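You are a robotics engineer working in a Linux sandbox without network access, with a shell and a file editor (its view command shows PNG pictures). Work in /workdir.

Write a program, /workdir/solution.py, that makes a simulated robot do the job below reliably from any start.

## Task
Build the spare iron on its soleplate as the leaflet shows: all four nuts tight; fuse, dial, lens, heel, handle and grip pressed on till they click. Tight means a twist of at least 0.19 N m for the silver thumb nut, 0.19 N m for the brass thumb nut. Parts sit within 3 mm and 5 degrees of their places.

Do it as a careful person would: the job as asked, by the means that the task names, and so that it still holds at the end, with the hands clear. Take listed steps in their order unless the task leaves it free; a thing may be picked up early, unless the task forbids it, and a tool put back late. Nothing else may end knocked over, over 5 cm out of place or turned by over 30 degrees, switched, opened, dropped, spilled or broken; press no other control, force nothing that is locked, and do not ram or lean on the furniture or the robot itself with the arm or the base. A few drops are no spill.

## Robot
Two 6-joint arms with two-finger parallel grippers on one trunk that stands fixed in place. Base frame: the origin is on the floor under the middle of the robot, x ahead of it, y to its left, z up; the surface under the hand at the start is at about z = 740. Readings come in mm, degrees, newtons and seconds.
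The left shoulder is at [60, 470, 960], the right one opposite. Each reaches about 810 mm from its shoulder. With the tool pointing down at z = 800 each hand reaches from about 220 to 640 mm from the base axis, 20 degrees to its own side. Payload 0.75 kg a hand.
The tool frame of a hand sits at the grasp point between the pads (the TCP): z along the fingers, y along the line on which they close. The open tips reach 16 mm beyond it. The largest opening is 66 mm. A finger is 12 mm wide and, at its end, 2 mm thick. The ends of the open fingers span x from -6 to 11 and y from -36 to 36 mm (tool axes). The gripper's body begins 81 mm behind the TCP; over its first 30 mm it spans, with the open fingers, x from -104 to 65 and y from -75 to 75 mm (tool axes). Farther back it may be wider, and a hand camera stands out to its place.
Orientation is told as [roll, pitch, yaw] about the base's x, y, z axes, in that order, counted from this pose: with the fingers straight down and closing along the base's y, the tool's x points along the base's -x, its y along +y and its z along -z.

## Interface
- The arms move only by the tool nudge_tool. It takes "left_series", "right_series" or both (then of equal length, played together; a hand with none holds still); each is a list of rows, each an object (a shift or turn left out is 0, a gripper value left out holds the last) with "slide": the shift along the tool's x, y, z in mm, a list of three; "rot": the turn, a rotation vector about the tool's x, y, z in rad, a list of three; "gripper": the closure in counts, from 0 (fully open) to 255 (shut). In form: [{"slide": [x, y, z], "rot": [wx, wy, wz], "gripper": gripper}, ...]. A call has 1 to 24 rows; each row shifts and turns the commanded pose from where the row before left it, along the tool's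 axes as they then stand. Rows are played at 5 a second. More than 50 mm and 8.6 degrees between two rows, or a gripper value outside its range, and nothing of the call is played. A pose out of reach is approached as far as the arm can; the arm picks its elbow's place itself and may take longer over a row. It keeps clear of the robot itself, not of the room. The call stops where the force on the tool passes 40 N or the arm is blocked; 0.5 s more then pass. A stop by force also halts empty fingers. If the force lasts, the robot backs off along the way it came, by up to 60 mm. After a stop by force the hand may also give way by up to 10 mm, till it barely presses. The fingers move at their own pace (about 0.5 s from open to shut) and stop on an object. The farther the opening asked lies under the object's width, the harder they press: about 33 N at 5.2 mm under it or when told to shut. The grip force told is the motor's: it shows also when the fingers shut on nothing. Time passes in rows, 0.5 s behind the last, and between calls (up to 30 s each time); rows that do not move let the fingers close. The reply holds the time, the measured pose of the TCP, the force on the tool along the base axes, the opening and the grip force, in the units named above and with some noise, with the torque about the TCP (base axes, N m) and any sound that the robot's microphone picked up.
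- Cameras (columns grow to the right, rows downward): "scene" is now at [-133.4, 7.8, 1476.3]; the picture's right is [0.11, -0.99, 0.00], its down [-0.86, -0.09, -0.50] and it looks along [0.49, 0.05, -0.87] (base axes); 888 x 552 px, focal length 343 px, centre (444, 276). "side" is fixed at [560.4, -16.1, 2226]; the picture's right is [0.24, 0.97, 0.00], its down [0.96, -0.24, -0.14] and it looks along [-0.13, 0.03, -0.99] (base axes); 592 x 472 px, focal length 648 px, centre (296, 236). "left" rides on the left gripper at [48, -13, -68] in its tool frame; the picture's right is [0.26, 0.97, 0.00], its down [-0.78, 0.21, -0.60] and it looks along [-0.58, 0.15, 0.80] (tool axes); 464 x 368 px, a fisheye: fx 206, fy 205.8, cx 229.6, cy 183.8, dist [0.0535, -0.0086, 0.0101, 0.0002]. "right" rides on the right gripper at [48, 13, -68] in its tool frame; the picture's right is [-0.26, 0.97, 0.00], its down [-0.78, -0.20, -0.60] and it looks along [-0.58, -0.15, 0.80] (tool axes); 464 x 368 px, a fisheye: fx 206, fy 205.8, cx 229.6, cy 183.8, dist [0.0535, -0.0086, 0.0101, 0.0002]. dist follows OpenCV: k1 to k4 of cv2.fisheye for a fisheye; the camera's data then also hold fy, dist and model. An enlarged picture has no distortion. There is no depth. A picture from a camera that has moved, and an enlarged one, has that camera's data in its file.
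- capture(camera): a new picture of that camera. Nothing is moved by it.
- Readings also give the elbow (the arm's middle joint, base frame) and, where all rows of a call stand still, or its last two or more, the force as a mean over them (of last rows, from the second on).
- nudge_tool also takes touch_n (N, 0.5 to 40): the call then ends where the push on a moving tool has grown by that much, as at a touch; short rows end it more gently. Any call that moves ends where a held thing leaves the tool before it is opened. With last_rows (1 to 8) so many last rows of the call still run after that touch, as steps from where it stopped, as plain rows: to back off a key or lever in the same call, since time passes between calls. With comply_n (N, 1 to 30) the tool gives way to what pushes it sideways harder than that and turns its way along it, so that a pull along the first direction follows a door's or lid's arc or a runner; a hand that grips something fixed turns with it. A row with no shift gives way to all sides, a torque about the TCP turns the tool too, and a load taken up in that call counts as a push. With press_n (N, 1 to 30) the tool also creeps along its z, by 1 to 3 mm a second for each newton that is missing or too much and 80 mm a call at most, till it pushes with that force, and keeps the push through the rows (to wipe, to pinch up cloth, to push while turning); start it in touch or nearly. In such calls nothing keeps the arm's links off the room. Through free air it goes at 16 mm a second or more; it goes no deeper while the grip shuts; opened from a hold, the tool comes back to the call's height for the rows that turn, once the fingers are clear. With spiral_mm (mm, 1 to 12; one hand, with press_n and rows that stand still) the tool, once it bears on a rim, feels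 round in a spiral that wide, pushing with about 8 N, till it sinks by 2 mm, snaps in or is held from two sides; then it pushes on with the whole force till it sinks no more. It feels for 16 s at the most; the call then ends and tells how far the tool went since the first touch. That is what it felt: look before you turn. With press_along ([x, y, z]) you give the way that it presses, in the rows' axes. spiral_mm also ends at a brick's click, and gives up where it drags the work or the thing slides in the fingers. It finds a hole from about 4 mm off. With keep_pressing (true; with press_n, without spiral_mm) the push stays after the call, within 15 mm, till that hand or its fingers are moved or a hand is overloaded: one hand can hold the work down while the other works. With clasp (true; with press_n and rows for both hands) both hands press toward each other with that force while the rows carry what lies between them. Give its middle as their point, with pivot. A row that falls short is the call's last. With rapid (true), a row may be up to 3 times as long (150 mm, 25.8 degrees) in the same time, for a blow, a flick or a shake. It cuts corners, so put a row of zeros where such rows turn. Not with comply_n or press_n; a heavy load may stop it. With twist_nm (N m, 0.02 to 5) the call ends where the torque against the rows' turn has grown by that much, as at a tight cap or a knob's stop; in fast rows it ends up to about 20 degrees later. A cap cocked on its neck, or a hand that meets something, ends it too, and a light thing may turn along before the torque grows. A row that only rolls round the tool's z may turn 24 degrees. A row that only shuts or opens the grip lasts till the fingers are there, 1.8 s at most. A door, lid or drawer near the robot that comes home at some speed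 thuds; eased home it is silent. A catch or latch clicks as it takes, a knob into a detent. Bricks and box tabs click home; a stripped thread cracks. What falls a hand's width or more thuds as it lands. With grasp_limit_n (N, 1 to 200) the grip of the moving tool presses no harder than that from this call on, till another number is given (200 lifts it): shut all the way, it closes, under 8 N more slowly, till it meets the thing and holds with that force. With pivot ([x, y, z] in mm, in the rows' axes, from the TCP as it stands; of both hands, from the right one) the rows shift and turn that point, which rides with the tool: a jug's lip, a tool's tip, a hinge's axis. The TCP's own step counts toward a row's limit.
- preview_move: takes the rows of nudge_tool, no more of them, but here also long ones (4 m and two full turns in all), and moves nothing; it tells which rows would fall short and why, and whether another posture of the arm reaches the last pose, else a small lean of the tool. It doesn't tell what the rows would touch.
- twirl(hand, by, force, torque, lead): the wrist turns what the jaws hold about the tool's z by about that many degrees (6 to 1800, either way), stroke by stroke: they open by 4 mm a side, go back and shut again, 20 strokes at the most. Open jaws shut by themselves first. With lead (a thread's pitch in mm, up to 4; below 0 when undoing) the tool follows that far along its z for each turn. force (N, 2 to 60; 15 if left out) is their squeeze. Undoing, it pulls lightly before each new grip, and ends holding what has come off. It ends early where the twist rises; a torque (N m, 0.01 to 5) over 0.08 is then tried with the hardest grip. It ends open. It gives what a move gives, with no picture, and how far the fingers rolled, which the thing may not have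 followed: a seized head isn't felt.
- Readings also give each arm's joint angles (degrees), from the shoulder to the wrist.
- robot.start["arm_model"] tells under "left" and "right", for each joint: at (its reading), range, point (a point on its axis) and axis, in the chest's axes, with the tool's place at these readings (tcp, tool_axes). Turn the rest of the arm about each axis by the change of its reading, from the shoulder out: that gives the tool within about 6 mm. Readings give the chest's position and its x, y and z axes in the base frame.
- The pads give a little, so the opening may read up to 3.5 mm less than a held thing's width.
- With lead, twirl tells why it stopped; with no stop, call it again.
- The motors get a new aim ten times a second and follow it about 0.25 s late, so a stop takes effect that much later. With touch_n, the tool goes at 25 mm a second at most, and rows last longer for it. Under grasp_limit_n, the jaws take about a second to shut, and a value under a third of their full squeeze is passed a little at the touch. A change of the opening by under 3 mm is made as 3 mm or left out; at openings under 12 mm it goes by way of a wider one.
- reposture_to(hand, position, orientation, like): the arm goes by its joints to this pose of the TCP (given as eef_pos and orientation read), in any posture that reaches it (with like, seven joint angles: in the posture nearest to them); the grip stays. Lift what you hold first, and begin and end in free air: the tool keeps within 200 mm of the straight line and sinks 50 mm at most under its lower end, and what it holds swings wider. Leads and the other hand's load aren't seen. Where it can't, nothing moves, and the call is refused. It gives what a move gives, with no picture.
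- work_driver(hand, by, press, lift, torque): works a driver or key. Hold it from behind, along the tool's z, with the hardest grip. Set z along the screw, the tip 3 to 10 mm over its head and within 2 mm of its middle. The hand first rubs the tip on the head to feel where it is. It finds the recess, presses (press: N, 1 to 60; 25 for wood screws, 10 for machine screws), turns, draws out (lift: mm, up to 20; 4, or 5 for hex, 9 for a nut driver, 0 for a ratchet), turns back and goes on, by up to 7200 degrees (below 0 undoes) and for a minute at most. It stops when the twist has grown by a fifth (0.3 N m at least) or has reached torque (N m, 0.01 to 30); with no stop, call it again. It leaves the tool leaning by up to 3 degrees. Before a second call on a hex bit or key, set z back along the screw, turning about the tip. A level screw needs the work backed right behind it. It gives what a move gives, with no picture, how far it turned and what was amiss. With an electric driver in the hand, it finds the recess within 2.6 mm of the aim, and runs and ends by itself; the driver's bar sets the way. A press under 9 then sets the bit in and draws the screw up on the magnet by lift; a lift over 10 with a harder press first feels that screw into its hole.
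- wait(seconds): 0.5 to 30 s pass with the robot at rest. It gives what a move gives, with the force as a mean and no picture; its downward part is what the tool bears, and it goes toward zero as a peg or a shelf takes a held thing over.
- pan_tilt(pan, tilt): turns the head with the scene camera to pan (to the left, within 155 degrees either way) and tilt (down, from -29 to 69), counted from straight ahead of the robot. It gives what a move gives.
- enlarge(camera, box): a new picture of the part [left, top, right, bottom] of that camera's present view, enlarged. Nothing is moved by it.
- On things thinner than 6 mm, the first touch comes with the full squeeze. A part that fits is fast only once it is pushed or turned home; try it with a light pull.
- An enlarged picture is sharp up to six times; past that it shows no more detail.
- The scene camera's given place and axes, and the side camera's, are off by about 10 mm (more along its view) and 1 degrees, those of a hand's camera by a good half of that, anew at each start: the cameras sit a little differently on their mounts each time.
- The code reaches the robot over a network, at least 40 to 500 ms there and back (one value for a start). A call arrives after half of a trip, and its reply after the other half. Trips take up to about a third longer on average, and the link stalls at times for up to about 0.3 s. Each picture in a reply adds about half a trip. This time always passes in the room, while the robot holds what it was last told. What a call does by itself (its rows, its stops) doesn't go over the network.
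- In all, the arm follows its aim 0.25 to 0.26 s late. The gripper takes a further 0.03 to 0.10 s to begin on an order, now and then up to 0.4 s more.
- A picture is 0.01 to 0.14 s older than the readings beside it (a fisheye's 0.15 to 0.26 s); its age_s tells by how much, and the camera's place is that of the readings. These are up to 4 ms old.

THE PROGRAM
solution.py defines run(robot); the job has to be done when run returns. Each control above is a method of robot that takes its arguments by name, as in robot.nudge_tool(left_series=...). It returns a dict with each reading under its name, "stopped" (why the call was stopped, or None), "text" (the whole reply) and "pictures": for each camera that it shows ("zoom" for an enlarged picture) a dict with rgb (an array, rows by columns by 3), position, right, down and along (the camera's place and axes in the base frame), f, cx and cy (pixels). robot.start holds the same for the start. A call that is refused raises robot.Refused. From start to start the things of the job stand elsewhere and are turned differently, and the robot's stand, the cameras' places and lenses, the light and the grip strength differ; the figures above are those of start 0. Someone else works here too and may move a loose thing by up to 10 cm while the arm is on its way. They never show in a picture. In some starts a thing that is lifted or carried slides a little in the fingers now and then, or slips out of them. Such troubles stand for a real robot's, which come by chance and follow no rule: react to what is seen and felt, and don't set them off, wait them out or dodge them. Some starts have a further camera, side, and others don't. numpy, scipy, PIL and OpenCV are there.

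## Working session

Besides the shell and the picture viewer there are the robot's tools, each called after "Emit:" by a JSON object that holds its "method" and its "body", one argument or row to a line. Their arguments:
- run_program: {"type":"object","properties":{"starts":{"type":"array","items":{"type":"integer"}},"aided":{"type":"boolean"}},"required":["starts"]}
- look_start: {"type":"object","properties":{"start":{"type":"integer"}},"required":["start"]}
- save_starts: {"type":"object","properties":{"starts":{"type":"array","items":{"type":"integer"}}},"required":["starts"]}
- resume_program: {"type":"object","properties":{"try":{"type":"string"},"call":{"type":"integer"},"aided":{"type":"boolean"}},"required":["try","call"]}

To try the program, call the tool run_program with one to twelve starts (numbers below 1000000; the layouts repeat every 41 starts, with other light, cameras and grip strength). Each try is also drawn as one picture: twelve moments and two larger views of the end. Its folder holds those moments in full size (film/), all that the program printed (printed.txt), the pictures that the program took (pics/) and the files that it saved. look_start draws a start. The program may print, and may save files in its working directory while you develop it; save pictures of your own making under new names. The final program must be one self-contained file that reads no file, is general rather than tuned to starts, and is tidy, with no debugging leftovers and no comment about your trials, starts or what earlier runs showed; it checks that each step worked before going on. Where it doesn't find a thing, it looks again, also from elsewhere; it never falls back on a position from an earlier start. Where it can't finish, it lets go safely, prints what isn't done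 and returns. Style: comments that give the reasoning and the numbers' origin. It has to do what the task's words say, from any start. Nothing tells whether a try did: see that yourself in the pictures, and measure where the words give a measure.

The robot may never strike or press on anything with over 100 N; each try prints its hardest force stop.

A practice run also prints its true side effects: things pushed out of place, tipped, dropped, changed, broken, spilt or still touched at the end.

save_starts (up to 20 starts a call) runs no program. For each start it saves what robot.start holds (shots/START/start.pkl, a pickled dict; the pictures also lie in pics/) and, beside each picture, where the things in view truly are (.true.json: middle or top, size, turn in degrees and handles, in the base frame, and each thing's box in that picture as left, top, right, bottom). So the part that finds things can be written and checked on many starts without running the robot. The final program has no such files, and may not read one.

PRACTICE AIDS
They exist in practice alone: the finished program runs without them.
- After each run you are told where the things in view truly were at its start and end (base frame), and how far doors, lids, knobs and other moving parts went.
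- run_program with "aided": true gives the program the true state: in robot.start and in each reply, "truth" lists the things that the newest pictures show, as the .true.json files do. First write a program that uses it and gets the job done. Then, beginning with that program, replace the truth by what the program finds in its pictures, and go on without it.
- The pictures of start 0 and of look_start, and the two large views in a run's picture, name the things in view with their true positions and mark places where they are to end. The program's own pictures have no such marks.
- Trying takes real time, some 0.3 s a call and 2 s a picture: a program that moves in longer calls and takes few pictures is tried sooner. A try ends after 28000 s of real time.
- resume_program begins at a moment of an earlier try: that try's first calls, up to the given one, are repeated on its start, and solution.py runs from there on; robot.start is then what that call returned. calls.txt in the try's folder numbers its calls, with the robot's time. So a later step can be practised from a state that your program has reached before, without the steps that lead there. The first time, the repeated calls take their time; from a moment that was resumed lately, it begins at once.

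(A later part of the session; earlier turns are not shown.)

```bash
cd /workdir; cat src/70_task.py
```

```text
# ---------------------------------------------------------------------------------------------------------------------
# Handling parts
# ---------------------------------------------------------------------------------------------------------------------

def is_at_jig(point):
    return abs(point[0]) < 140 and abs(point[1]) < 90


def diligence(part, tries, enough):
    """How many times a fit of a part is begun anew, and what support ends that. A large part's long edges offer fair fits
    a few mm aside, so only a very good one will do. For a small part a long search would find chance fits instead."""
    return (10, 0.74) if part.shape.radius > 40 else (tries, enough)


class Hands:
    """The two arms at the bench: looking at parts, taking them and setting them down."""

    def __init__(self, robot):
        self.ear = Ear(robot)
        self.arms = [Arm(self.ear, side) for side in ("left", "right")]
        self.scene, self.active = Scene(Head(self.ear)), None
        self.tried = []  # the poses at which the fingers have reached for parts
        self.handled = None  # the part last reached for
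        self.searches = 0  # how often the hands have searched the table for the part that is wanted
        self.held = self.grasp = None  # the part in the fingers
        self.in_hand = self.as_taken = None  # its pose in the tool's axes, now and when the fingers shut

    # Getting about ------------------------------------------------------------------------------------------------

    def prepare(self, kinds):
        """Finds the bench and a part of each of the kinds, and calibrates the arms."""
        for arm in self.arms:
            arm.start_up()
        self.scene.head.find_bench()
        unseen = self.scene.survey(kinds)
        for arm in self.arms:
            arm.base = self.scene.head.base
            self.calibrate(arm)
        for kind in unseen:
            self.search_by_hand(kind)

    def use(self, arm):
        """One arm works at a time; the other waits out of the way."""
        if self.active not in (None, arm):
            self.go(self.active.parked)
        self.active = arm

    def go(self, goal, opening=None):
        """Takes the working arm, with what it holds, to a pose or to joint angles."""
        arm = self.active
        load = None if self.held is None else apply(self.in_hand, self.held.shape.cloud(5.0))
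        travel(arm, goal if goal.ndim == 1 else arm.joints(goal), self.scene.room(self.held), load, opening)

    def view_from(self, point, distance, direction, clear=15):
        """Brings the camera to look at a point from a distance, as nearly along a direction as it can."""
        arm = self.active
        poses, q = stances(arm, np.asarray(point, float), distance)
        merit = unit(point - (poses @ arm.mount)[:, :3, 3]) @ unit(direction) - 0.02 * abs(q - arm.q).max(1)
        merit -= 0.1 * (joint_room(q) < rad(8))
        room = self.scene.room()
        for k in np.argsort(-merit):
            if room.hand_gap(poses[k], OPEN, 8) > clear:
                self.go(q[k], OPEN)
                return True
        return False

    def outward(self, point, swing=0, dip=45):
        """The direction to a point from the working arm's shoulder, swung aside and dipping by so many degrees."""
        way = point - apply(self.active.base, self.active.shoulder[:3, 3])
        return (rot_z(math.atan2(way[1], way[0]) + rad(swing)) @ rot_y(rad(dip)))[:3, 0]

    def calibrate(self, arm):
        """Finds the camera's mount, then looks at the jig from several sides to learn where the hand truly is."""
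        self.use(arm)
        point, mounted, good = np.array([-25.0 * arm.way, 0, 40]), False, 0
        for distance, swing, dip in ((280, 0, 45), (200, 50, 40), (200, -50, 40), (170, 20, 70), (200, 0, 35), (170, -30, 65)):
            if good < 4 and self.view_from(point, distance, self.outward(point, swing, dip), 15 if good else 45):
                mounted = mounted or arm.find_mount()
                good += mounted and arm.sight(self.scene.bench, [arm.look()], self.scene.screens())
        note("calibrated", arm.side, good, (arm.mount - arm.told_mount)[:3, 3])
        if good < 2:
            raise Trouble(f"the {arm.side} camera does not find its fingers and the jig")

    # Looking ------------------------------------------------------------------------------------------------------

    def views_of(self, points, margin=10):
        """An enlarged and a wide view from where the hand stands, with the arm's calibration brought up to date."""
        arm = self.active
        arm.steady()
        views = [arm.zoom(points, margin), arm.look()]
        if self.held is not None:
            self.held.T = arm.tool() @ self.in_hand
        # Over the jig only the jig counts: the work may have shifted it, or a board.
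        at_jig = is_at_jig(np.mean(points, 0))
        for stray in (1, 8) if at_jig else (1,):
            if arm.sight(self.scene.stand if at_jig else self.scene.bench, views, self.scene.screens(), 2 if stray == 1 else 6, stray):
                break
        return views

    def examine(self, part):
        """Fits a part to what the hand's camera shows. False if it is not where it was thought to be."""
        views = self.views_of(part.points(), 20)
        screens = [self.active.blinds(), *self.scene.screens(part), (SOLE, np.eye(4))]
        found = locate(views, part.shape, part.T, part.doubt + doubt(1, 1), screens, *diligence(part, 4, 0.5))
        note("examine", part, found, views)
        # A right fit has a support of 0.5 to 0.9. A poorer one of a loose part has to agree with another view.
        enough = 0.33 if part.fitted else 0.4 if part.glimpsed else 0.5
        if found.support < 0.58 and not part.fitted:  # it may lie in another way than it seemed to
            other = Trial(views[0], self.scene, screens).try_at(part.kind, part.middle(), thorough=True)
            note("trial", part, other, views)
            other = fit(views, part.shape, other.T, doubt(2, 4), screens)
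            if other.count > 60 and other.support > found.support + 0.08:
                found, enough = other, 0.5
        if found.count < 50 or found.support < 0.33 or not part.fitted and self.scene.buried(part.shape, found.T):
            return False
        if found.support < enough:
            part.T, part.glimpsed = found.T, True
            part.doubt = doubt(1.5, 5) + along_sight(part.middle(), views[0].T[:3, 3], 5)
            return False
        if not part.fitted:
            found = tell_apart(views, part.kind, found, screens, loyalty=1.0)
            part.studied |= found.evidence > 1
        part.T, part.glimpsed, part.examined = found.T, True, True
        for other in self.scene.loose():  # the fingers will pass close by its neighbours
            if other is not part and not part.fitted and np.linalg.norm(other.points() - part.middle(), axis=1).min() < 70:
                found = locate(views[::-1], other.shape, other.T, other.doubt, [screens[0], *self.scene.screens(other)], 2, 0.5)
                note("neighbour", other, found.support, found.count, found.step[:3], np.degrees(found.step[3:]))
                if found.support > 0.45 and found.count > 60:
                    other.T = found.T
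        return True

    def examine_from_about(self, part, swings=(0, 60, -60, 25)):
        """Looks at a part from one side after another, till it is seen."""
        return any(self.view_from(part.middle(), 120 + part.shape.radius, self.outward(part.middle(), swing, 50))
                   and self.examine(part) for swing in swings)

    def study(self, part):
        """Some parts' outlines hardly show on which side their holes or pins are, so these are looked for on each side."""
        for double in part.kind.doubles:
            inward = (part.T @ double)[:3, 2]
            if not part.studied and abs(inward[2]) < 0.5 and self.view_from(part.middle(), 140, inward - 0.8 * UP):
                before = part.T
                self.examine(part)
                part.studied |= before[:3, 2] @ part.T[:3, 2] < 0.5
        part.studied = True

    def lookout(self, hover):
        """A pose near the hover from which the jig shows much better past the held part, or None if there is no need."""
        arm, room = self.active, self.scene.room(self.held)

        def worth(T):
            """The squared pixels that the edges in sight move with a mm of the hand, along the worse axis."""
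            arm.wide.T = T @ arm.mount
            screens = [(fingers(arm.width), T), (self.held.shape, T @ self.in_hand), *self.scene.screens(self.held)]
            edges = Edges(arm.wide, self.scene.stand, np.eye(4), screens, 1500)
            return (edges.slopes(np.eye(4), np.zeros(3))[:, :2] ** 2).sum(0).min() if len(edges) else 0

        if worth(hover) > 35:  # enough for a third of a mm
            return None
        poses = np.array([shift(step) @ hover for step in itertools.product((0, -60, 60), (0, -70, 50), (0, 35, 70))])
        clear = np.minimum(room.hand_gap(poses, arm.width, 8), room.gap(poses @ self.in_hand, self.held.shape.cloud(5.0), 8))
        best = max([hover, *poses[(clear > 15) & (joint_room(arm.joints(poses)) > rad(3))]],
                   key=lambda T: worth(T) / (1 + np.linalg.norm(T - hover) / 150))
        note("lookout", self.held, worth(hover), worth(best), (best - hover)[:3, 3])
        return best if worth(best) > 2 * worth(hover) else None

    def look_round(self, kind=None, near=None):
        """Surveys the table anew, with the arms out of the way. False if a part of a kind is wanted, and not found."""
        self.use(None)
        return not self.scene.survey([kind] if kind else []) or self.search_by_hand(kind, near)

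    def search_by_hand(self, kind, near=None):
        """Looks for a part with the hands' cameras, all over the table but first near a point."""
        spots = [np.array([x, y, 10.0]) for x in range(-480, 481, 160) for y in (-140, 20, 180)]
        self.searches += 1
        if near is not None:
            spots = [near * (1, 1, 0.5), *sorted(spots, key=lambda spot: np.linalg.norm(spot - near))]
        for spot in spots:
            self.use(self.arms[int(spot[0] > 0)])
            if self.view_from(spot, 240, self.outward(spot, 0, 75), 30):
                view = plan_view(self.views_of(spot + ring(circle(120, n=8), 0), 0)[:1], spot[:2] - 140, spot[:2] + 140)
                if not Search(view, self.scene, [self.active.blinds()]).find([kind]):
                    note("found by hand", kind, self.scene.parts[-1].middle(), self.scene.parts[-1].T[2, :3])
                    return True
        return False

    # Taking and leaving -------------------------------------------------------------------------------------------

    def pick(self, part, route):
        """Takes a part by the route's grasp. False if a closer look calls for a new plan."""
        self.use(self.arms[route.arm])
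        self.handled = part
        if not part.studied and any(abs((part.T @ double)[2, 2]) < 0.5 for double in part.kind.doubles):
            self.study(part)
            return False
        arm, grasp, planned = self.active, route.grasp, part.T
        hover = shift(0, 0, HOVER) @ part.T @ route.skew @ route.hold @ shift(0, 0, -grasp.slide)
        self.go(hover, OPEN if self.scene.room(part).hand_gap(hover, OPEN, 5) > 5 else route.width + PLAY)
        if not self.examine(part):
            if not self.examine_from_about(part):
                raise Missing(f"the {part.name} is not where it was")
            self.go(hover)
        part.doubt = doubt(1.5, 3)
        T, room = part.T @ route.skew @ route.hold, self.scene.room(part)
        rise = needed_rise(room, T, route.width, grasp.slack)[0]
        if np.linalg.norm(part.T[:3, 3] - planned[:3, 3]) > 8 or skew_between(planned, part.T) > 10 or rise > grasp.slack + 1:
            return False
        self.tried.append(T)
        T = shift(0, 0, min(rise, grasp.slack)) @ T
        openings = np.minimum(route.width + np.array([22, 14, PLAY, LEAST_PLAY]), OPEN)
        opening = next((width for width in openings if room.hand_gap(T, width) > 0), openings[-1])
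        before = T @ shift(0, 0, -grasp.slide)
        above = np.clip(part.points()[:, 2].max() - apply(before, TIP)[2], 0, 25) + 8
        arm.line(shift(0, 0, above) @ before, 80, opening=opening)
        arm.settle(shift(0, 0, above - 3) @ before, within=1.2 if opening > route.width + PLAY else 0.7)
        short = arm.lower(before, end=-0.5, stride=4)
        if grasp.slide and short < grasp.slack + 2:
            arm.line(T, 40)
            arm.settle(T)
        note("grasp", part, short, arm.offset(T), opening, np.degrees(arm.q))
        if short > grasp.slack + 2:
            self.tried += [T] * 2
            raise Trouble(f"something is in the way of the fingers at the {part.name}")
        arm.grip(0)
        note("width", part, arm.width, grasp.width)
        if not -5 < arm.width - grasp.width < 4.5 or arm.squeeze < 5:
            arm.grip(opening)
            self.tried += [T] * 2
            raise Trouble(f"the fingers did not shut on the {part.name}")
        # The fingers draw the part to the middle between them.
        in_hand = inv(arm.tool()) @ part.T @ route.skew
        self.in_hand = self.as_taken = shift(0, -apply(in_hand @ route.hold, TIP)[1], 0) @ in_hand
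        self.held, self.grasp = part, grasp
        if room.gap(part.T, part.shape.cloud(4.0), 0) < -4 and not part.kind.heavy:
            arm.draw_off(apply(self.in_hand, (0, 0, 0)), part.shape.radius)
        self.lift(30)
        self.check_hold([arm.zoom(self.held_points())])
        return True

    def held_points(self):
        return apply(self.active.tool() @ self.in_hand, self.held.shape.points)

    def holding(self):
        return self.held is not None and self.active.gripping()

    def lift(self, least):
        """Lifts the held part straight up, clear of any peg, stud or neighbour. One that does not come up is put back."""
        arm, part, level = self.active, self.held, self.active.tool()[2, 3]
        for _ in range(3):
            height = max(least, 12 - self.scene.room(part).gap(arm.tool() @ self.in_hand, part.shape.cloud(4.0), 6))
            if height <= 0 or arm.hoist(height, part.kind.weight):
                return
            if not part.kind.heavy or is_at_jig(part.middle()):
                break
            # What the shoulder can't raise at full stretch, it can after sliding it nearer.
            arm.line(shift(-30 * self.outward(part.middle(), 0, 0)) @ arm.tool(), 40)
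        arm.lower(arm.tool(), end=level - arm.tool()[2, 3] - 12, stride=6)
        self.release()
        raise Trouble(f"the {part.name} does not come up")

    def check_hold(self, views, firm=True):
        """Finds how the held part sits between the fingers. It can slide and swing only along their faces."""
        arm, part = self.active, self.held
        tool = arm.tool(views[0].q)
        part.T = tool @ self.in_hand
        if not self.holding():
            raise Missing(f"the {part.name} slipped out of the fingers")
        to_middle, best = lever(part.middle() - apply(tool, TIP)), Fit(part.T, -1)
        for slid in (3.5 if part.shape.radius > 40 else 2, 6, 12):
            if best.support < (0.42 if slid < 10 else 0.3):
                covariance = to_middle @ doubt((slid, 0.6, slid), (2.5, 3 * slid, 2.5), tool) @ to_middle.T
                found = locate(views, part.shape, part.T, covariance, [arm.blinds()], *diligence(part, 2 + slid, 0.45))
                best = found if found.support > best.support + 0.12 else best
        note("hold", part, best, views)
        if best.support > 0.28:
            part.T, self.in_hand = best.T, inv(tool) @ best.T
        elif firm and best.count > 100:
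            raise Trouble(f"the {part.name} is not seen to sit in the fingers as it should")
        moved = self.in_hand @ inv(self.as_taken)
        slid = apply(moved, TIP) - TIP  # the fingers lap a part by 6 mm or more, so it has less room to slide out than aside
        if firm and (slid[2] > 5 or np.linalg.norm(slid) > 10 or np.linalg.norm(vector_of(moved)) > rad(25)):
            raise Trouble(f"the {part.name} has slid in the fingers")

    def best_twin(self, T, above, drop, ahead=()):
        """The twin of pose T at which the held part is best put down, or None. It may be let go of drop mm too high.
        ahead lists turns (degrees, clockwise) that the hand had best be able to make from there."""
        arm, twins = self.active, self.held.kind.twins
        poses = T @ twins @ inv(self.in_hand)
        rises, costs = needed_rise(self.scene.room(self.held), poses, self.grasp.width, drop)
        costs = costs + strain(arm, poses, above, 0) + 0.15 * abs(arm.joints(poses) - arm.q).max(1)
        for angle in ahead:
            costs += np.minimum(strain(arm, turn(-rad(angle) * UP, T[:3, 3]) @ poses, 0, 0), 2)
        costs[rises > drop + 2] = np.inf
        return twins[costs.argmin()] if np.isfinite(costs.min()) else None

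    def withdraw(self):
        """Lifts the hand straight up till it has room to open fully."""
        arm = self.active
        arm.rise(max(HOVER, 8 - self.scene.room().hand_gap(arm.tool(), OPEN, 4)))

    def release(self):
        """Opens the fingers no wider than there is room for, and lifts the hand clear."""
        arm, part, room = self.active, self.held, self.scene.room(self.held)
        part.T = arm.tool() @ self.in_hand
        openings = np.minimum(self.grasp.width + np.array([18, 12, PLAY, LEAST_PLAY]), OPEN)
        arm.load = 0.0
        arm.relax()  # a hand that still pushes would drop past the part as the fingers open
        arm.grip(next((width for width in openings if room.hand_gap(arm.tool(), width) > -1), openings[-1]))
        self.held = None
        if self.grasp.slide:
            arm.line(arm.tool() @ shift(0, 0, -self.grasp.slide), 60)
        self.withdraw()

    def set_down(self, rest, drop=3):
        """Sets the held part down at a resting place, from drop mm above it at most. False if the hand can't get there."""
        arm, part = self.active, self.held
        for T in releases(part.kind, rest):
            twin = self.best_twin(T, HOVER, drop)
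            if twin is not None:
                break
        else:
            return False
        self.go(shift(0, 0, 20) @ T @ twin @ inv(self.in_hand))
        self.check_hold(self.views_of(self.held_points()), firm=False)
        goal = T @ twin @ inv(self.in_hand)
        rise = needed_rise(self.scene.room(part), goal, self.grasp.width, drop)[0]
        arm.line(shift(0, 0, rise + 9) @ goal, 60)
        arm.lower(goal, end=max(rise - 1, -0.5))
        self.release()
        part.T, part.doubt = rest @ twin, doubt((2, 2, 0.4), (1, 1, 5))
        return True

    def put_aside(self, shun=None):
        """Sets the held part down on the nearest free ground (but well away from a part to shun), turned as little as
        may be, to be taken anew."""
        arm, part = self.active, self.held
        self.lift(0)
        here = arm.tool() @ self.in_hand

        def effort(T):
            tilt = min(angle_between(here[2, :3], up) for up in (T @ part.kind.twins)[:, 2, :3])
            near = shun is not None and np.linalg.norm(T[:3, 3] - shun.middle()) < part.shape.radius + shun.shape.radius + 60
            return np.linalg.norm(T[:2, 3] - here[:2, 3]) + 300 * tilt + 1000 * near

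        places = sorted(resting_places(part.kind, self.scene.room(part)), key=effort)
        if not any(self.set_down(T, drop) for drop in (3, 9) for T in places):
            raise Trouble(f"there is no place to set the {part.name} down")

    def let_go(self):
        """Frees the hand. A part that is not on its guides is put aside or, failing that, straight down."""
        if not self.held.fitted:
            try:
                return self.put_aside()
            except Trouble:
                if not self.holding():
                    raise
            arm = self.active
            gap = self.scene.room(self.held).gap(arm.tool() @ self.in_hand, self.held.shape.cloud(4.0), 0)
            arm.lower(arm.tool(), end=-gap, stride=6)
            self.held.doubt = doubt(6, 10)
        self.release()

    def get_clear(self):
        """Lets go of whatever is between the fingers, known or not, and lifts the hand away from the work."""
        arm = self.active
        if self.holding():
            self.let_go()
        elif arm is not None:
            self.held, arm.load = None, 0.0
            if arm.gripping():
                arm.grip(arm.width + PLAY)
            if self.scene.room().hand_gap(arm.tool(), OPEN, 4) < 10:
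                self.withdraw()

    def make_way(self, part, goal):
        """For a part that no hand can take: has a closer look, moves the neighbour that is in the way, or shoves it."""
        self.handled = part
        if not part.examined:
            self.use(self.arms[int(part.middle()[0] > 0)])
            if not self.examine_from_about(part):
                raise Missing(f"the {part.name} is not where it was")
            return
        others = [other for other in self.scene.loose() if other is not part]
        for other in sorted(others, key=lambda other: np.linalg.norm(other.points() - part.middle(), axis=1).min())[:4]:
            route = (plan(part, self.arms, self.scene.room(part, other), self.tried, goal)
                     and plan(other, self.arms, self.scene.room(other), self.tried))
            if route:
                note("make way", other)
                if self.pick(other, route):
                    self.put_aside(part)
                return
        self.shove(part)
        raise Missing(f"no hand can get at the {part.name}")

    def shove(self, part):
        """Draws a part nearer to the robot, or turns it, by its side, with the shut fingertips."""
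        self.use(min(self.arms, key=lambda arm: np.linalg.norm(apply(arm.base, arm.shoulder[:3, 3]) - part.middle())))
        arm, found = self.active, plan_shove(part, self.active, self.scene.room(part))
        if found is not None:
            start, end, move = found
            note("shove", part, part.middle(), apply(start, TIP), apply(end, TIP), apply(move, part.middle()), np.degrees(vector_of(move)[2]))
            self.go(shift(0, 0, HOVER) @ start, 0)
            self.views_of(part.points())
            arm.line(shift(0, 0, 10) @ start, 60)
            arm.lower(start, stride=4)
            arm.line(end, 30)
            note("shoved", part, arm.offset(end))
            arm.line(blend(end, start, 0.15), 30)
            part.T = move @ part.T
            self.withdraw()
```

```bash
cd /workdir; P=runs/032_start175/pics; python3 mont.py 4 0.7 ab2.png $P/1169_zoom.png $P/1172_zoom.png $P/1178_zoom.png $P/1179_right.png $P/1201_zoom.png $P/1202_right.png $P/1205_zoom.png $P/1206_right.png $P/1230_zoom.png $P/1231_right.png $P/1188_zoom.png $P/1191_zoom.png; cat src/80_job.py
```

```text
# ---------------------------------------------------------------------------------------------------------------------
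# The job
# ---------------------------------------------------------------------------------------------------------------------

class Step:
    """A step of the leaflet. The part's origin goes to (x, 0, z). It comes in sideways above the height over, and on
    the way down meets its guide (the soleplate, unless a part is named) at the height entry. Then it rests, or is
    screwed down a thread of some pitch, or stops 2 mm short till it is pressed at a spot (x, y) of its own, and clicks.
    If it stays higher than it should by more than snag, it may be caught on an edge."""

    def __init__(self, name, x, z, entry, over=0.0, guide=None, pitch=None, spot=None, snag=3.0):
        self.name, self.kind, self.home = name, KINDS[name], shift(x, 0, z)
        self.entry, self.over = entry - z, max(over, entry) - z
        self.guide, self.pitch, self.spot, self.snag = guide, pitch, spot, snag
        self.drop = 0 if spot else 4  # unless it has to be pushed, a part may be let go of a little too high
        self.part, self.tight, self.done, self.presses = None, False, False, 0

    def twin(self, T):
        """The twin of a pose that is turned most like home."""
        twins = T @ self.kind.twins
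        return twins[np.trace(inv(self.home) @ twins, axis1=1, axis2=2).argmax()]

    def error(self, T):
        """How far a pose is beside home and above it, and by how many degrees it is turned from it."""
        off = inv(self.home) @ self.twin(T)
        middle = apply(off, self.kind.shape.middle) - self.kind.shape.middle
        turned = angle_between(off[:3, 2], UP) if self.kind.round else np.linalg.norm(vector_of(off))
        return np.hypot(*middle[:2]), middle[2], math.degrees(turned)


def leaflet():
    return [Step("element", 0, SOLE_TOP, STUD_TOP),
            Step("insulator", 0, 29.8, STUD_TOP),
            Step("pressure plate", 0, 33.8, STUD_TOP),
            *(Step("silver nut", x, 41.8, STUD_TOP, pitch=1.25) for x in STUDS),
            Step("terminal block", -82, SOLE_TOP, 35.2, 45),
            Step("thermostat", -10, 41.8, 47.4, 53, "pressure plate"),
            *(Step("spacer", x, 52.8, STUD_TOP) for x in STUDS),
            Step("fuse", -82, 39.8, 45.5, guide="terminal block", spot=(0, 0), snag=2.6),
            Step("skirt", 0, 19.8, SOLE_TOP, STUD_TOP, snag=1.4),  # it can ride on the soleplate's 2 mm step
            Step("hood", 0, 44.8, 59.2, STUD_TOP),
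            *(Step("brass nut", x, 73.8, STUD_TOP, pitch=1.0) for x in STUDS),
            Step("heel", -85.1, 73.8, 82.8, 115, "hood", spot=(6, 0)),
            Step("lens", 62.3, 73.8, 80.3, guide="hood", spot=(0, 0), snag=1.4),
            Step("dial", -10, 74.8, 82.8, 85, "thermostat", spot=(0, 0)),
            Step("handle", 0, 73.8, 84.8, 87, spot=(-10, 0), snag=4),
            Step("grip", 0, 124.0, 129.2, guide="handle", spot=(-23, 0))]


# Where to feel for a hole that was missed: on two rings, within the 1.3 mm that the narrowest chamfer catches.
SEARCH = [r * np.array([math.cos(a), math.sin(a)]) for r, n in ((1.4, 5), (2.8, 9)) for a in np.arange(n) * 2 * math.pi / n]
ROUND = np.array([rot_z(-rad(angle)) for angle in range(0, 360, 5)])  # clockwise, as a nut is done up
NUT_OPENING = 35.0
TWIST = 0.25  # N m: above the 0.19 that is asked for, and below the 0.35 at which a nut turns in the fingers


class Job(Hands):
    def __init__(self, robot):
        super().__init__(robot)
        self.steps = leaflet()

    def build(self):
        self.prepare([step.kind for step in self.steps])
        for step in self.steps:
            self.do(step)

    def do(self, step):
        """Works at a step, by whatever its part's state calls for, till a look shows it done."""
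        trouble, self.searches = None, 0
        for _ in range(24):
            if self.searches > 5:
                raise Trouble(f"the {step.name} is lost")
            try:
                if trouble:
                    self.recover(step, trouble)
                elif self.ear.popped:
                    self.press_again()
                elif step.part is None or not step.part.fitted:
                    self.fetch(step)
                    self.put_on(step)
                elif step.pitch:
                    self.screw(step)
                else:
                    self.press(step)
                trouble = None
                if step.part is not None and step.part.fitted and self.check(step):
                    break
            except (Trouble, self.ear.Refused) as raised:
                note("TROUBLE", step, raised)
                print(f"At the {step.name}: {raised}.")
                trouble = raised
        else:
            raise Trouble(f"the {step.name} could not be fitted" + (f": {trouble}" if trouble else ""))
        # Its guides hold a part closer to its home than a picture can tell.
        step.done, step.part.T = True, step.home
        self.scene.map_heights()
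        if step.name in ("skirt", "hood"):
            self.scene.stand += step.kind.shape.moved(step.home)

    def recover(self, step, trouble):
        """Gets the hand free, has a fresh look at the table, and finds the part again if it is lost."""
        part, lost = self.handled, isinstance(trouble, Missing)
        if self.held is not None and not self.holding():
            part.T, lost = step.home if part.fitted else self.active.tool() @ self.in_hand, True
        self.get_clear()
        if lost and part in self.scene.loose():
            self.scene.forget(part)
            self.look_round(part.kind, part.middle())
        else:
            self.look_round()

    def check(self, step):
        """Whether the step is done: the part is seen at home and, unless it only rests, has clicked or is tight. One that
        three looks from different sides do not show on its guides counts as loose again."""
        part, seen, placed = step.part, False, step.part.T
        looks = 2 if step.name == "skirt" else 1  # its thin walls can mislead one view by as much as it may ride high
        fast = self.clicked() if step.spot else step.tight
        # From where the hand let go, the camera sees too little of the largest parts.
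        first = (0, 25) if part.shape.radius > 90 or self.active is None else ()
        self.use(self.active or self.arms[int(step.home[0, 3] > 0)])
        part.doubt = doubt((1.2, 1.2, 5 if step.pitch else 2), 2)
        for swings in (first, (50, 0), (-50, 20)):
            if self.examine_from_about(part, swings) if swings else self.examine(part):
                seen, (beside, above, turned) = True, step.error(part.T)
                note("check", part, beside, above, turned, fast)
                if fast and beside < 5 and above < 5:  # it can't have locked anywhere but at home
                    return True
                if step.spot or step.pitch:  # ready to be pressed or screwed
                    if step.presses < 3 and beside < 4 and turned < 12 and above < step.entry + 1:
                        return False
                elif beside < 3 and turned < 4.5 and above < 2.2:
                    looks -= 1
                    if not looks:
                        return True
        if fast and step.spot:  # whatever the pictures show, it can't have left its catches unheard
            return True
        part.fitted, step.presses, step.tight = False, 0, False
        if not seen:
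            part.T = placed
            raise Missing(f"the {part.name} is not on its place")
        return False

    # Putting on ---------------------------------------------------------------------------------------------------

    def fetch(self, step):
        """Takes up a part for the step, in a hold in which it can be put on."""
        for _ in range(10):
            parts = [part for part in self.scene.loose() if part.kind is step.kind]
            if not parts:
                step.part = None
                if not self.look_round(step.kind):
                    raise Trouble(f"the {step.name} is nowhere to be seen")
                continue
            goal = Station(step.kind, step.home, self.arms, step.over + 14).check(self.scene.room(*parts), step.drop)
            routes = [(plan(part, self.arms, self.scene.room(part), self.tried, goal), part) for part in parts]
            route, step.part = min(routes, key=lambda pair: pair[0].cost if pair[0] else np.inf)
            note("route", step, *((route.cost, route.arm, step.kind.grasps.index(route.grasp), route.target is not None and route.target[:3, 3]) if route else ()))
            if route is None:
                self.make_way(step.part, goal)
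            elif self.pick(step.part, route):
                if route.target is None:
                    return
                if not self.set_down(route.target):
                    self.put_aside()
        raise Trouble(f"the {step.name} can't be got into a hold that fits it")

    def find_home(self, step, views, home):
        """Where the step's part belongs by what the views show of the thing that guides it, if they show enough."""
        guide = next((other.part for other in self.steps if other.name == step.guide), None)
        shape, T = (SOLE, np.eye(4)) if guide is None else (guide.shape, guide.T)
        screens = [self.active.blinds(), *self.scene.screens(guide), *[(SOLE, np.eye(4))] * (guide is not None)]
        found = fit(views, shape, T, doubt((0.9, 0.9, 0.4), (0.15, 0.15, 0.3 if guide is None else 0.7)), screens, (6, 4, 3))
        note("guide", step, found, views, shape)
        if found.support < 0.3 or found.count < 25:
            return home
        moved = found.T @ inv(T)  # the guide is level, whatever the fit says
        return shift(*apply(moved, step.home[:3, 3])[:2], step.home[2, 3]) @ rot_z(vector_of(moved)[2])

    def put_on(self, step):
        """Brings the held part over its place, lowers it onto its guides, starts or presses it, and lets go."""
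        arm, part = self.active, self.held
        twin = self.best_twin(step.home, step.over + 14, step.drop, (45, 90, 135) if step.pitch else ())
        if twin is None:
            self.tried += self.tried[-1:] * 2
            raise Trouble(f"the {part.name} is not held so that it can be put on")
        home, hover = step.home, shift(0, 0, step.over + 14) @ step.home @ twin @ inv(self.in_hand)
        lookout = self.lookout(hover)
        if lookout is not None:
            self.go(lookout)
            home = self.find_home(step, self.views_of(apply(home, part.shape.points)), home)
        self.go(hover)
        if step.over > step.entry + 20:
            self.check_hold(self.views_of(self.held_points()))
            arm.settle(shift(0, 0, step.over + 8) @ step.home @ twin @ inv(self.in_hand), within=1.5)
            arm.line(shift(0, 0, step.entry + 10) @ step.home @ twin @ inv(self.in_hand), 40)
        for attempt in range(3):
            views = self.views_of(np.vstack([self.held_points(), self.held_points() - 14 * UP]))
            self.check_hold(views)
            home = self.find_home(step, views, home)
            goal = home @ twin @ inv(self.in_hand)
            point = apply(self.in_hand @ inv(twin), (0, 0, 0))  # the place on the tool that is to meet the guide
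            room = self.scene.room(part)
            rise = max(needed_rise(room, goal, self.grasp.width, step.drop)[0], min(-room.hand_gap(goal, arm.width, 1), step.drop))
            arm.line(shift(0, 0, step.entry + 7) @ goal, 60)
            arm.settle(shift(0, 0, step.entry + 4) @ goal, point)
            part.fitted = True
            if self.click_in(step, goal, point, rise, attempt == 2) if step.spot else self.enter(step, goal, point, rise):
                return self.release()
            part.fitted = False
            arm.line(shift(0, 0, step.entry + 12) @ goal, 60)
        part.studied = False
        raise Trouble(f"the {part.name} does not go on")

    def enter(self, step, goal, point, rise):
        """Lowers the part to the goal, or to so far above it as the fingers must stay. False if it misses its guides."""
        arm, radius = self.active, step.kind.shape.radius
        entered = max(step.entry - 3.7, rise + 1)
        height = arm.lower(goal, point, entered - 0.8, 2.5, 7, SEARCH)
        note("entry", step, height, step.entry, arm.offset(goal, point), rise)
        if height > entered + 1:
            arm.stir(goal, point, radius, 2.2)
            height = arm.lower(goal, point, entered - 0.8, 2.5)
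            note("stirred in", step, height)
        if height > entered + 1:
            return False
        height = arm.lower(goal, point, rise - 0.5, 6 if step.entry > 20 else 3)
        for reach in () if step.pitch else (1.5, 2.2, 3.0):
            if height > rise + step.snag:
                note("snag", step, height, rise)
                arm.stir(goal, point, radius, reach)
                height = arm.lower(goal, point, rise - 0.5)
        note("seat", step, height, rise, arm.offset(goal, point))
        if step.pitch:
            self.start_thread(step, shift(0, 0, height) @ goal)
        return True

    # Clicking -----------------------------------------------------------------------------------------------------

    def clicked(self):
        """Whether one more part is on its catches than the finished steps account for."""
        return self.ear.clicks > sum(step.done for step in self.steps if step.spot)

    def click_in(self, step, goal, point, rise, last):
        """Lowers a part onto its catches and pushes it home. False if it has to be lifted and aimed anew.

        Beside its hole it stands only 3 mm higher than in it, and the hand's height is known to 1.2 mm. So in doubt the
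        hole is felt for, and then the click decides. At the last attempt a doubtful part is left for a look."""
        arm, radius = self.active, step.kind.shape.radius
        height = arm.lower(goal, point, rise - 0.5, 2.5) - rise
        note("entry", step, height, step.entry, arm.offset(goal, point), rise)
        for attempt in range(4 if radius > 40 else 2):
            if height > step.snag + (1.5 if attempt else 0):
                if attempt % 2 and radius > 40:  # two guides far apart may call for a twist
                    arm.stir(goal, point, radius, 2.2)
                else:
                    goal = arm.grope(goal, point)
                height = arm.lower(goal, point, rise - 0.5, 2.5) - rise
                note("groped", step, height, arm.offset(goal, point))
        note("seat", step, height, rise, arm.offset(goal, point))
        if height > step.snag + 3:
            return False
        # A push through a hold that is off to one side would tip the part; it is then pressed from above instead.
        if self.clicked() or np.hypot(*(apply(inv(self.in_hand), TIP)[:2] - step.spot)) > 25:
            return True
        self.push(goal, point, 36 if radius < 12 else 44 if radius < 20 else 68)  # more would flip a small part that has missed
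        return self.clicked() or height < step.snag or last

    def push(self, goal, point, most=68):
        """Pushes a point of the tool down toward the goal, harder and harder, till something snaps or pops."""
        arm, clicks = self.active, self.ear.clicks
        # The task gives 6 to 24 N for such fits. The reading holds up to 8 N of friction, and shows about half of each
        # newton that is asked for. As the arm bends it pulls inward, which is made up for.
        way = 0.25 * self.outward(apply(goal, point), 0, 0) - UP
        for force in range(12, most + 1, 8):
            height = arm.offset(goal, point)[2]
            stopped = arm.step(shift(0, 0, height - 1) @ goal, force * way, point, lead=0.5)
            note("push", "", force, arm.offset(goal, point), arm.force, stopped, self.ear.clicks > clicks)
            if self.ear.clicks != clicks or stopped or arm.force[2] > 32 or arm.offset(goal, point)[2] < -5:
                break
        arm.relax()
        note("eased", "", arm.offset(goal, point), self.ear.clicks, self.ear.popped)

    def press(self, step):
        """Presses a part that sits on its guides home with the shut fingertips."""
        part, room = step.part, self.scene.room()
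        step.presses += 1
        spot = apply(part.T, (*step.spot, 0))
        spot[2] = room.top(spot, 1)
        poses = np.array([pointing(spot, rad(heading), rad(lean), rad(roll))
                          for lean in (0, 10, 20, 30, 40, 48) for heading in range(0, 360, 15) for roll in (0, 90, 180, 270)])
        # The tips' edge is 10 mm long. Level, it also levels the part; if it has to slope, its lower corner takes the spot.
        slope = np.sign(poses[:, 2, 0].round(2))
        poses[:, :3, 3] += 5 * slope[:, None] * poses[:, :3, 0]
        costs = np.array([strain(arm, poses, 30) + abs(slope) + 0.3 * (arm is not self.active) for arm in self.arms])
        reached = np.isfinite(costs).any(0)
        costs[:, reached] += np.where(room.hand_gap(shift(0, 0, 3) @ poses[reached], 0) > 0, 0, np.inf)
        if not np.isfinite(costs.min()):
            raise Trouble(f"no hand can press the {part.name}")
        side, best = np.unravel_index(costs.argmin(), costs.shape)
        note("press", step, int(side), math.degrees(angle_between(poses[best][:3, 2], -UP)), slope[best], costs.min())
        self.use(self.arms[side])
        arm = self.active
        self.go(shift(0, 0, 30) @ poses[best], 0)
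        self.views_of(part.points())
        arm.line(shift(0, 0, 8) @ poses[best], 60)
        arm.settle(shift(0, 0, 5) @ poses[best])
        arm.lower(poses[best], end=-step.entry)
        self.push(shift(0, 0, -step.error(part.T)[1]) @ poses[best], TIP)
        arm.rise(HOVER)
        arm.grip(OPEN)

    def press_again(self):
        """A pop does not tell which part came off. So they are pressed, the latest first, till the count is right."""
        self.ear.popped = False
        fitted = [step for step in self.steps if step.spot and step.part is not None and step.part.fitted]
        for step in reversed(fitted):
            if self.ear.clicks < len(fitted):
                self.press(step)

    # Screwing -----------------------------------------------------------------------------------------------------

    @staticmethod
    def arcs(arm, poses, room):
        """For each of the tool's poses round a nut, by how many more it can go on: half a turn at the most."""
        q = arm.joints(poses)
        good = joint_room(q) > rad(3)
        good[good] = room.hand_gap(poses[good], NUT_OPENING - 2) > -0.5
        good &= np.roll(good, -1) & (abs(np.roll(q, -1, 0) - q).max(1) < rad(13))
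        return np.array([np.argmin(np.append(np.roll(good, -k)[:36], False)) for k in range(len(poses))])

    def start_thread(self, step, T):
        """Turns the nut as far as the present hold allows, pushing lightly, so that it catches before it is let go of."""
        arm = self.active
        poses = step.home @ ROUND @ inv(step.home) @ T
        count = self.arcs(arm, poses, self.scene.room(step.part))[0]
        note("start", step, count * 5)
        if count:
            arm.follow(arm.timed(arm.joints(poses[:count + 1]), 150), push=4)

    def screw(self, step):
        """Does the nut up stroke by stroke, till the twist stops two strokes in a row with the nut seen to be down."""
        nut, room, choices = step.part, self.scene.room(step.part), []
        for arm, grasp in itertools.product(self.arms, step.kind.grasps):
            if grasp.T[0, 2] > -1e-6:  # leaning the other way is the same as half a turn further round
                counts = self.arcs(arm, step.home @ ROUND @ grasp.T, room)
                merit = counts.max() * (1 if arm is self.active else 0.8) - 8 * angle_between(grasp.T[:3, 2], -UP)
                longest = np.nonzero(counts == counts.max())[0]
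                choices.append((merit - 99 * (counts.max() < 3), arm, grasp, longest[len(longest) // 2], counts.max()))
        _, arm, grasp, first, count = max(choices, key=lambda choice: choice[0])
        note("arc", step, arm.side, count * 5, math.degrees(angle_between(grasp.T[:3, 2], -UP)))
        if count < 3:
            raise Trouble(f"no hand has room to turn the {step.name}")
        poses = step.home @ np.roll(ROUND, -first, 0)[:count + 1] @ grasp.T
        height = max(step.error(nut.T)[1], 0)
        self.use(arm)
        self.go(shift(0, 0, height + 35) @ poses[0], NUT_OPENING)
        self.views_of(nut.points())
        arm.line(shift(0, 0, height + 12) @ poses[0])
        if arm.lower(poses[0], end=height, stride=4) > height + 3.5:
            raise Trouble(f"the fingers do not get down round the {step.name}")
        turned_when_down = 0.0
        for _ in range(14):
            turns, stops = self.strokes(poses, height, step.pitch)
            nut.T, nut.doubt = shift(0, 0, max(height - turns * step.pitch, 0)) @ step.home, doubt((0.7, 0.7, 2), 1.5)
            if not self.examine(nut):
                break
            before, height = height, max(step.error(nut.T)[1], 0)
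            note("screwed", step, turns, stops, height, before - height)
            # A weak grip slips on a nut that is tight, before the twist is felt.
            turned_when_down += turns * (max(before, height) < 1)
            step.tight = height < 2.2 if stops == 2 else turned_when_down > 4
            if step.tight or stops == 2 or before - height < 0.3 * turns * step.pitch and height > 1:
                break
        self.withdraw()

    def strokes(self, poses, height, pitch):
        """Turns a nut that is so high above its seat by two turns or so, and ends with the fingers open round it.
        Returns the turns made and the number of strokes in a row that the twist has stopped."""
        arm, turns, stops = self.active, 0.0, 0
        while turns < 2 and stops < 2:
            heights = np.maximum(height - pitch * (turns + np.arange(len(poses)) / len(ROUND)), 0)
            path = arm.joints(np.array([shift(0, 0, z) @ T for z, T in zip(heights, poses)]))
            stopped = arm.follow(arm.timed(path, 150, 11), 0, rapid=True, twist_nm=TWIST)
            reached = abs(path - arm.q).max(1).argmin()
            if stopped:
                note("stop", "", stopped[:75], reached * 5, heights[reached], arm.width)
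            if stopped and "torque" not in stopped:
                arm.grip(NUT_OPENING)
                raise Trouble(f"the hand was stopped while turning ({stopped})")
            turns += reached / len(ROUND)
            stops = (stops + 1 if reached < 12 else 1) if stopped else 0
            back = arm.joints(shift(0, 0, heights[reached]) @ poses[max(reached, 1)::-1])
            arm.follow(arm.timed(back, 150, 13), NUT_OPENING, rapid=True)
        return turns, stops

    # Ending -------------------------------------------------------------------------------------------------------

    def finish(self):
        """Lets go of anything that is still held, and takes the hands clear."""
        self.get_clear()
        self.use(None)


def run(robot):
    job = Job(robot)
    for stage in (job.build, job.finish):
        try:
            stage()
        except Exception as trouble:  # whatever went wrong, the hands still have to let go and get clear
            print(f"Stopped: {trouble}.")
    left = [step.name for step in job.steps if not step.done]
    print("Not done: " + ", ".join(left) if left else "The iron is built.")
```

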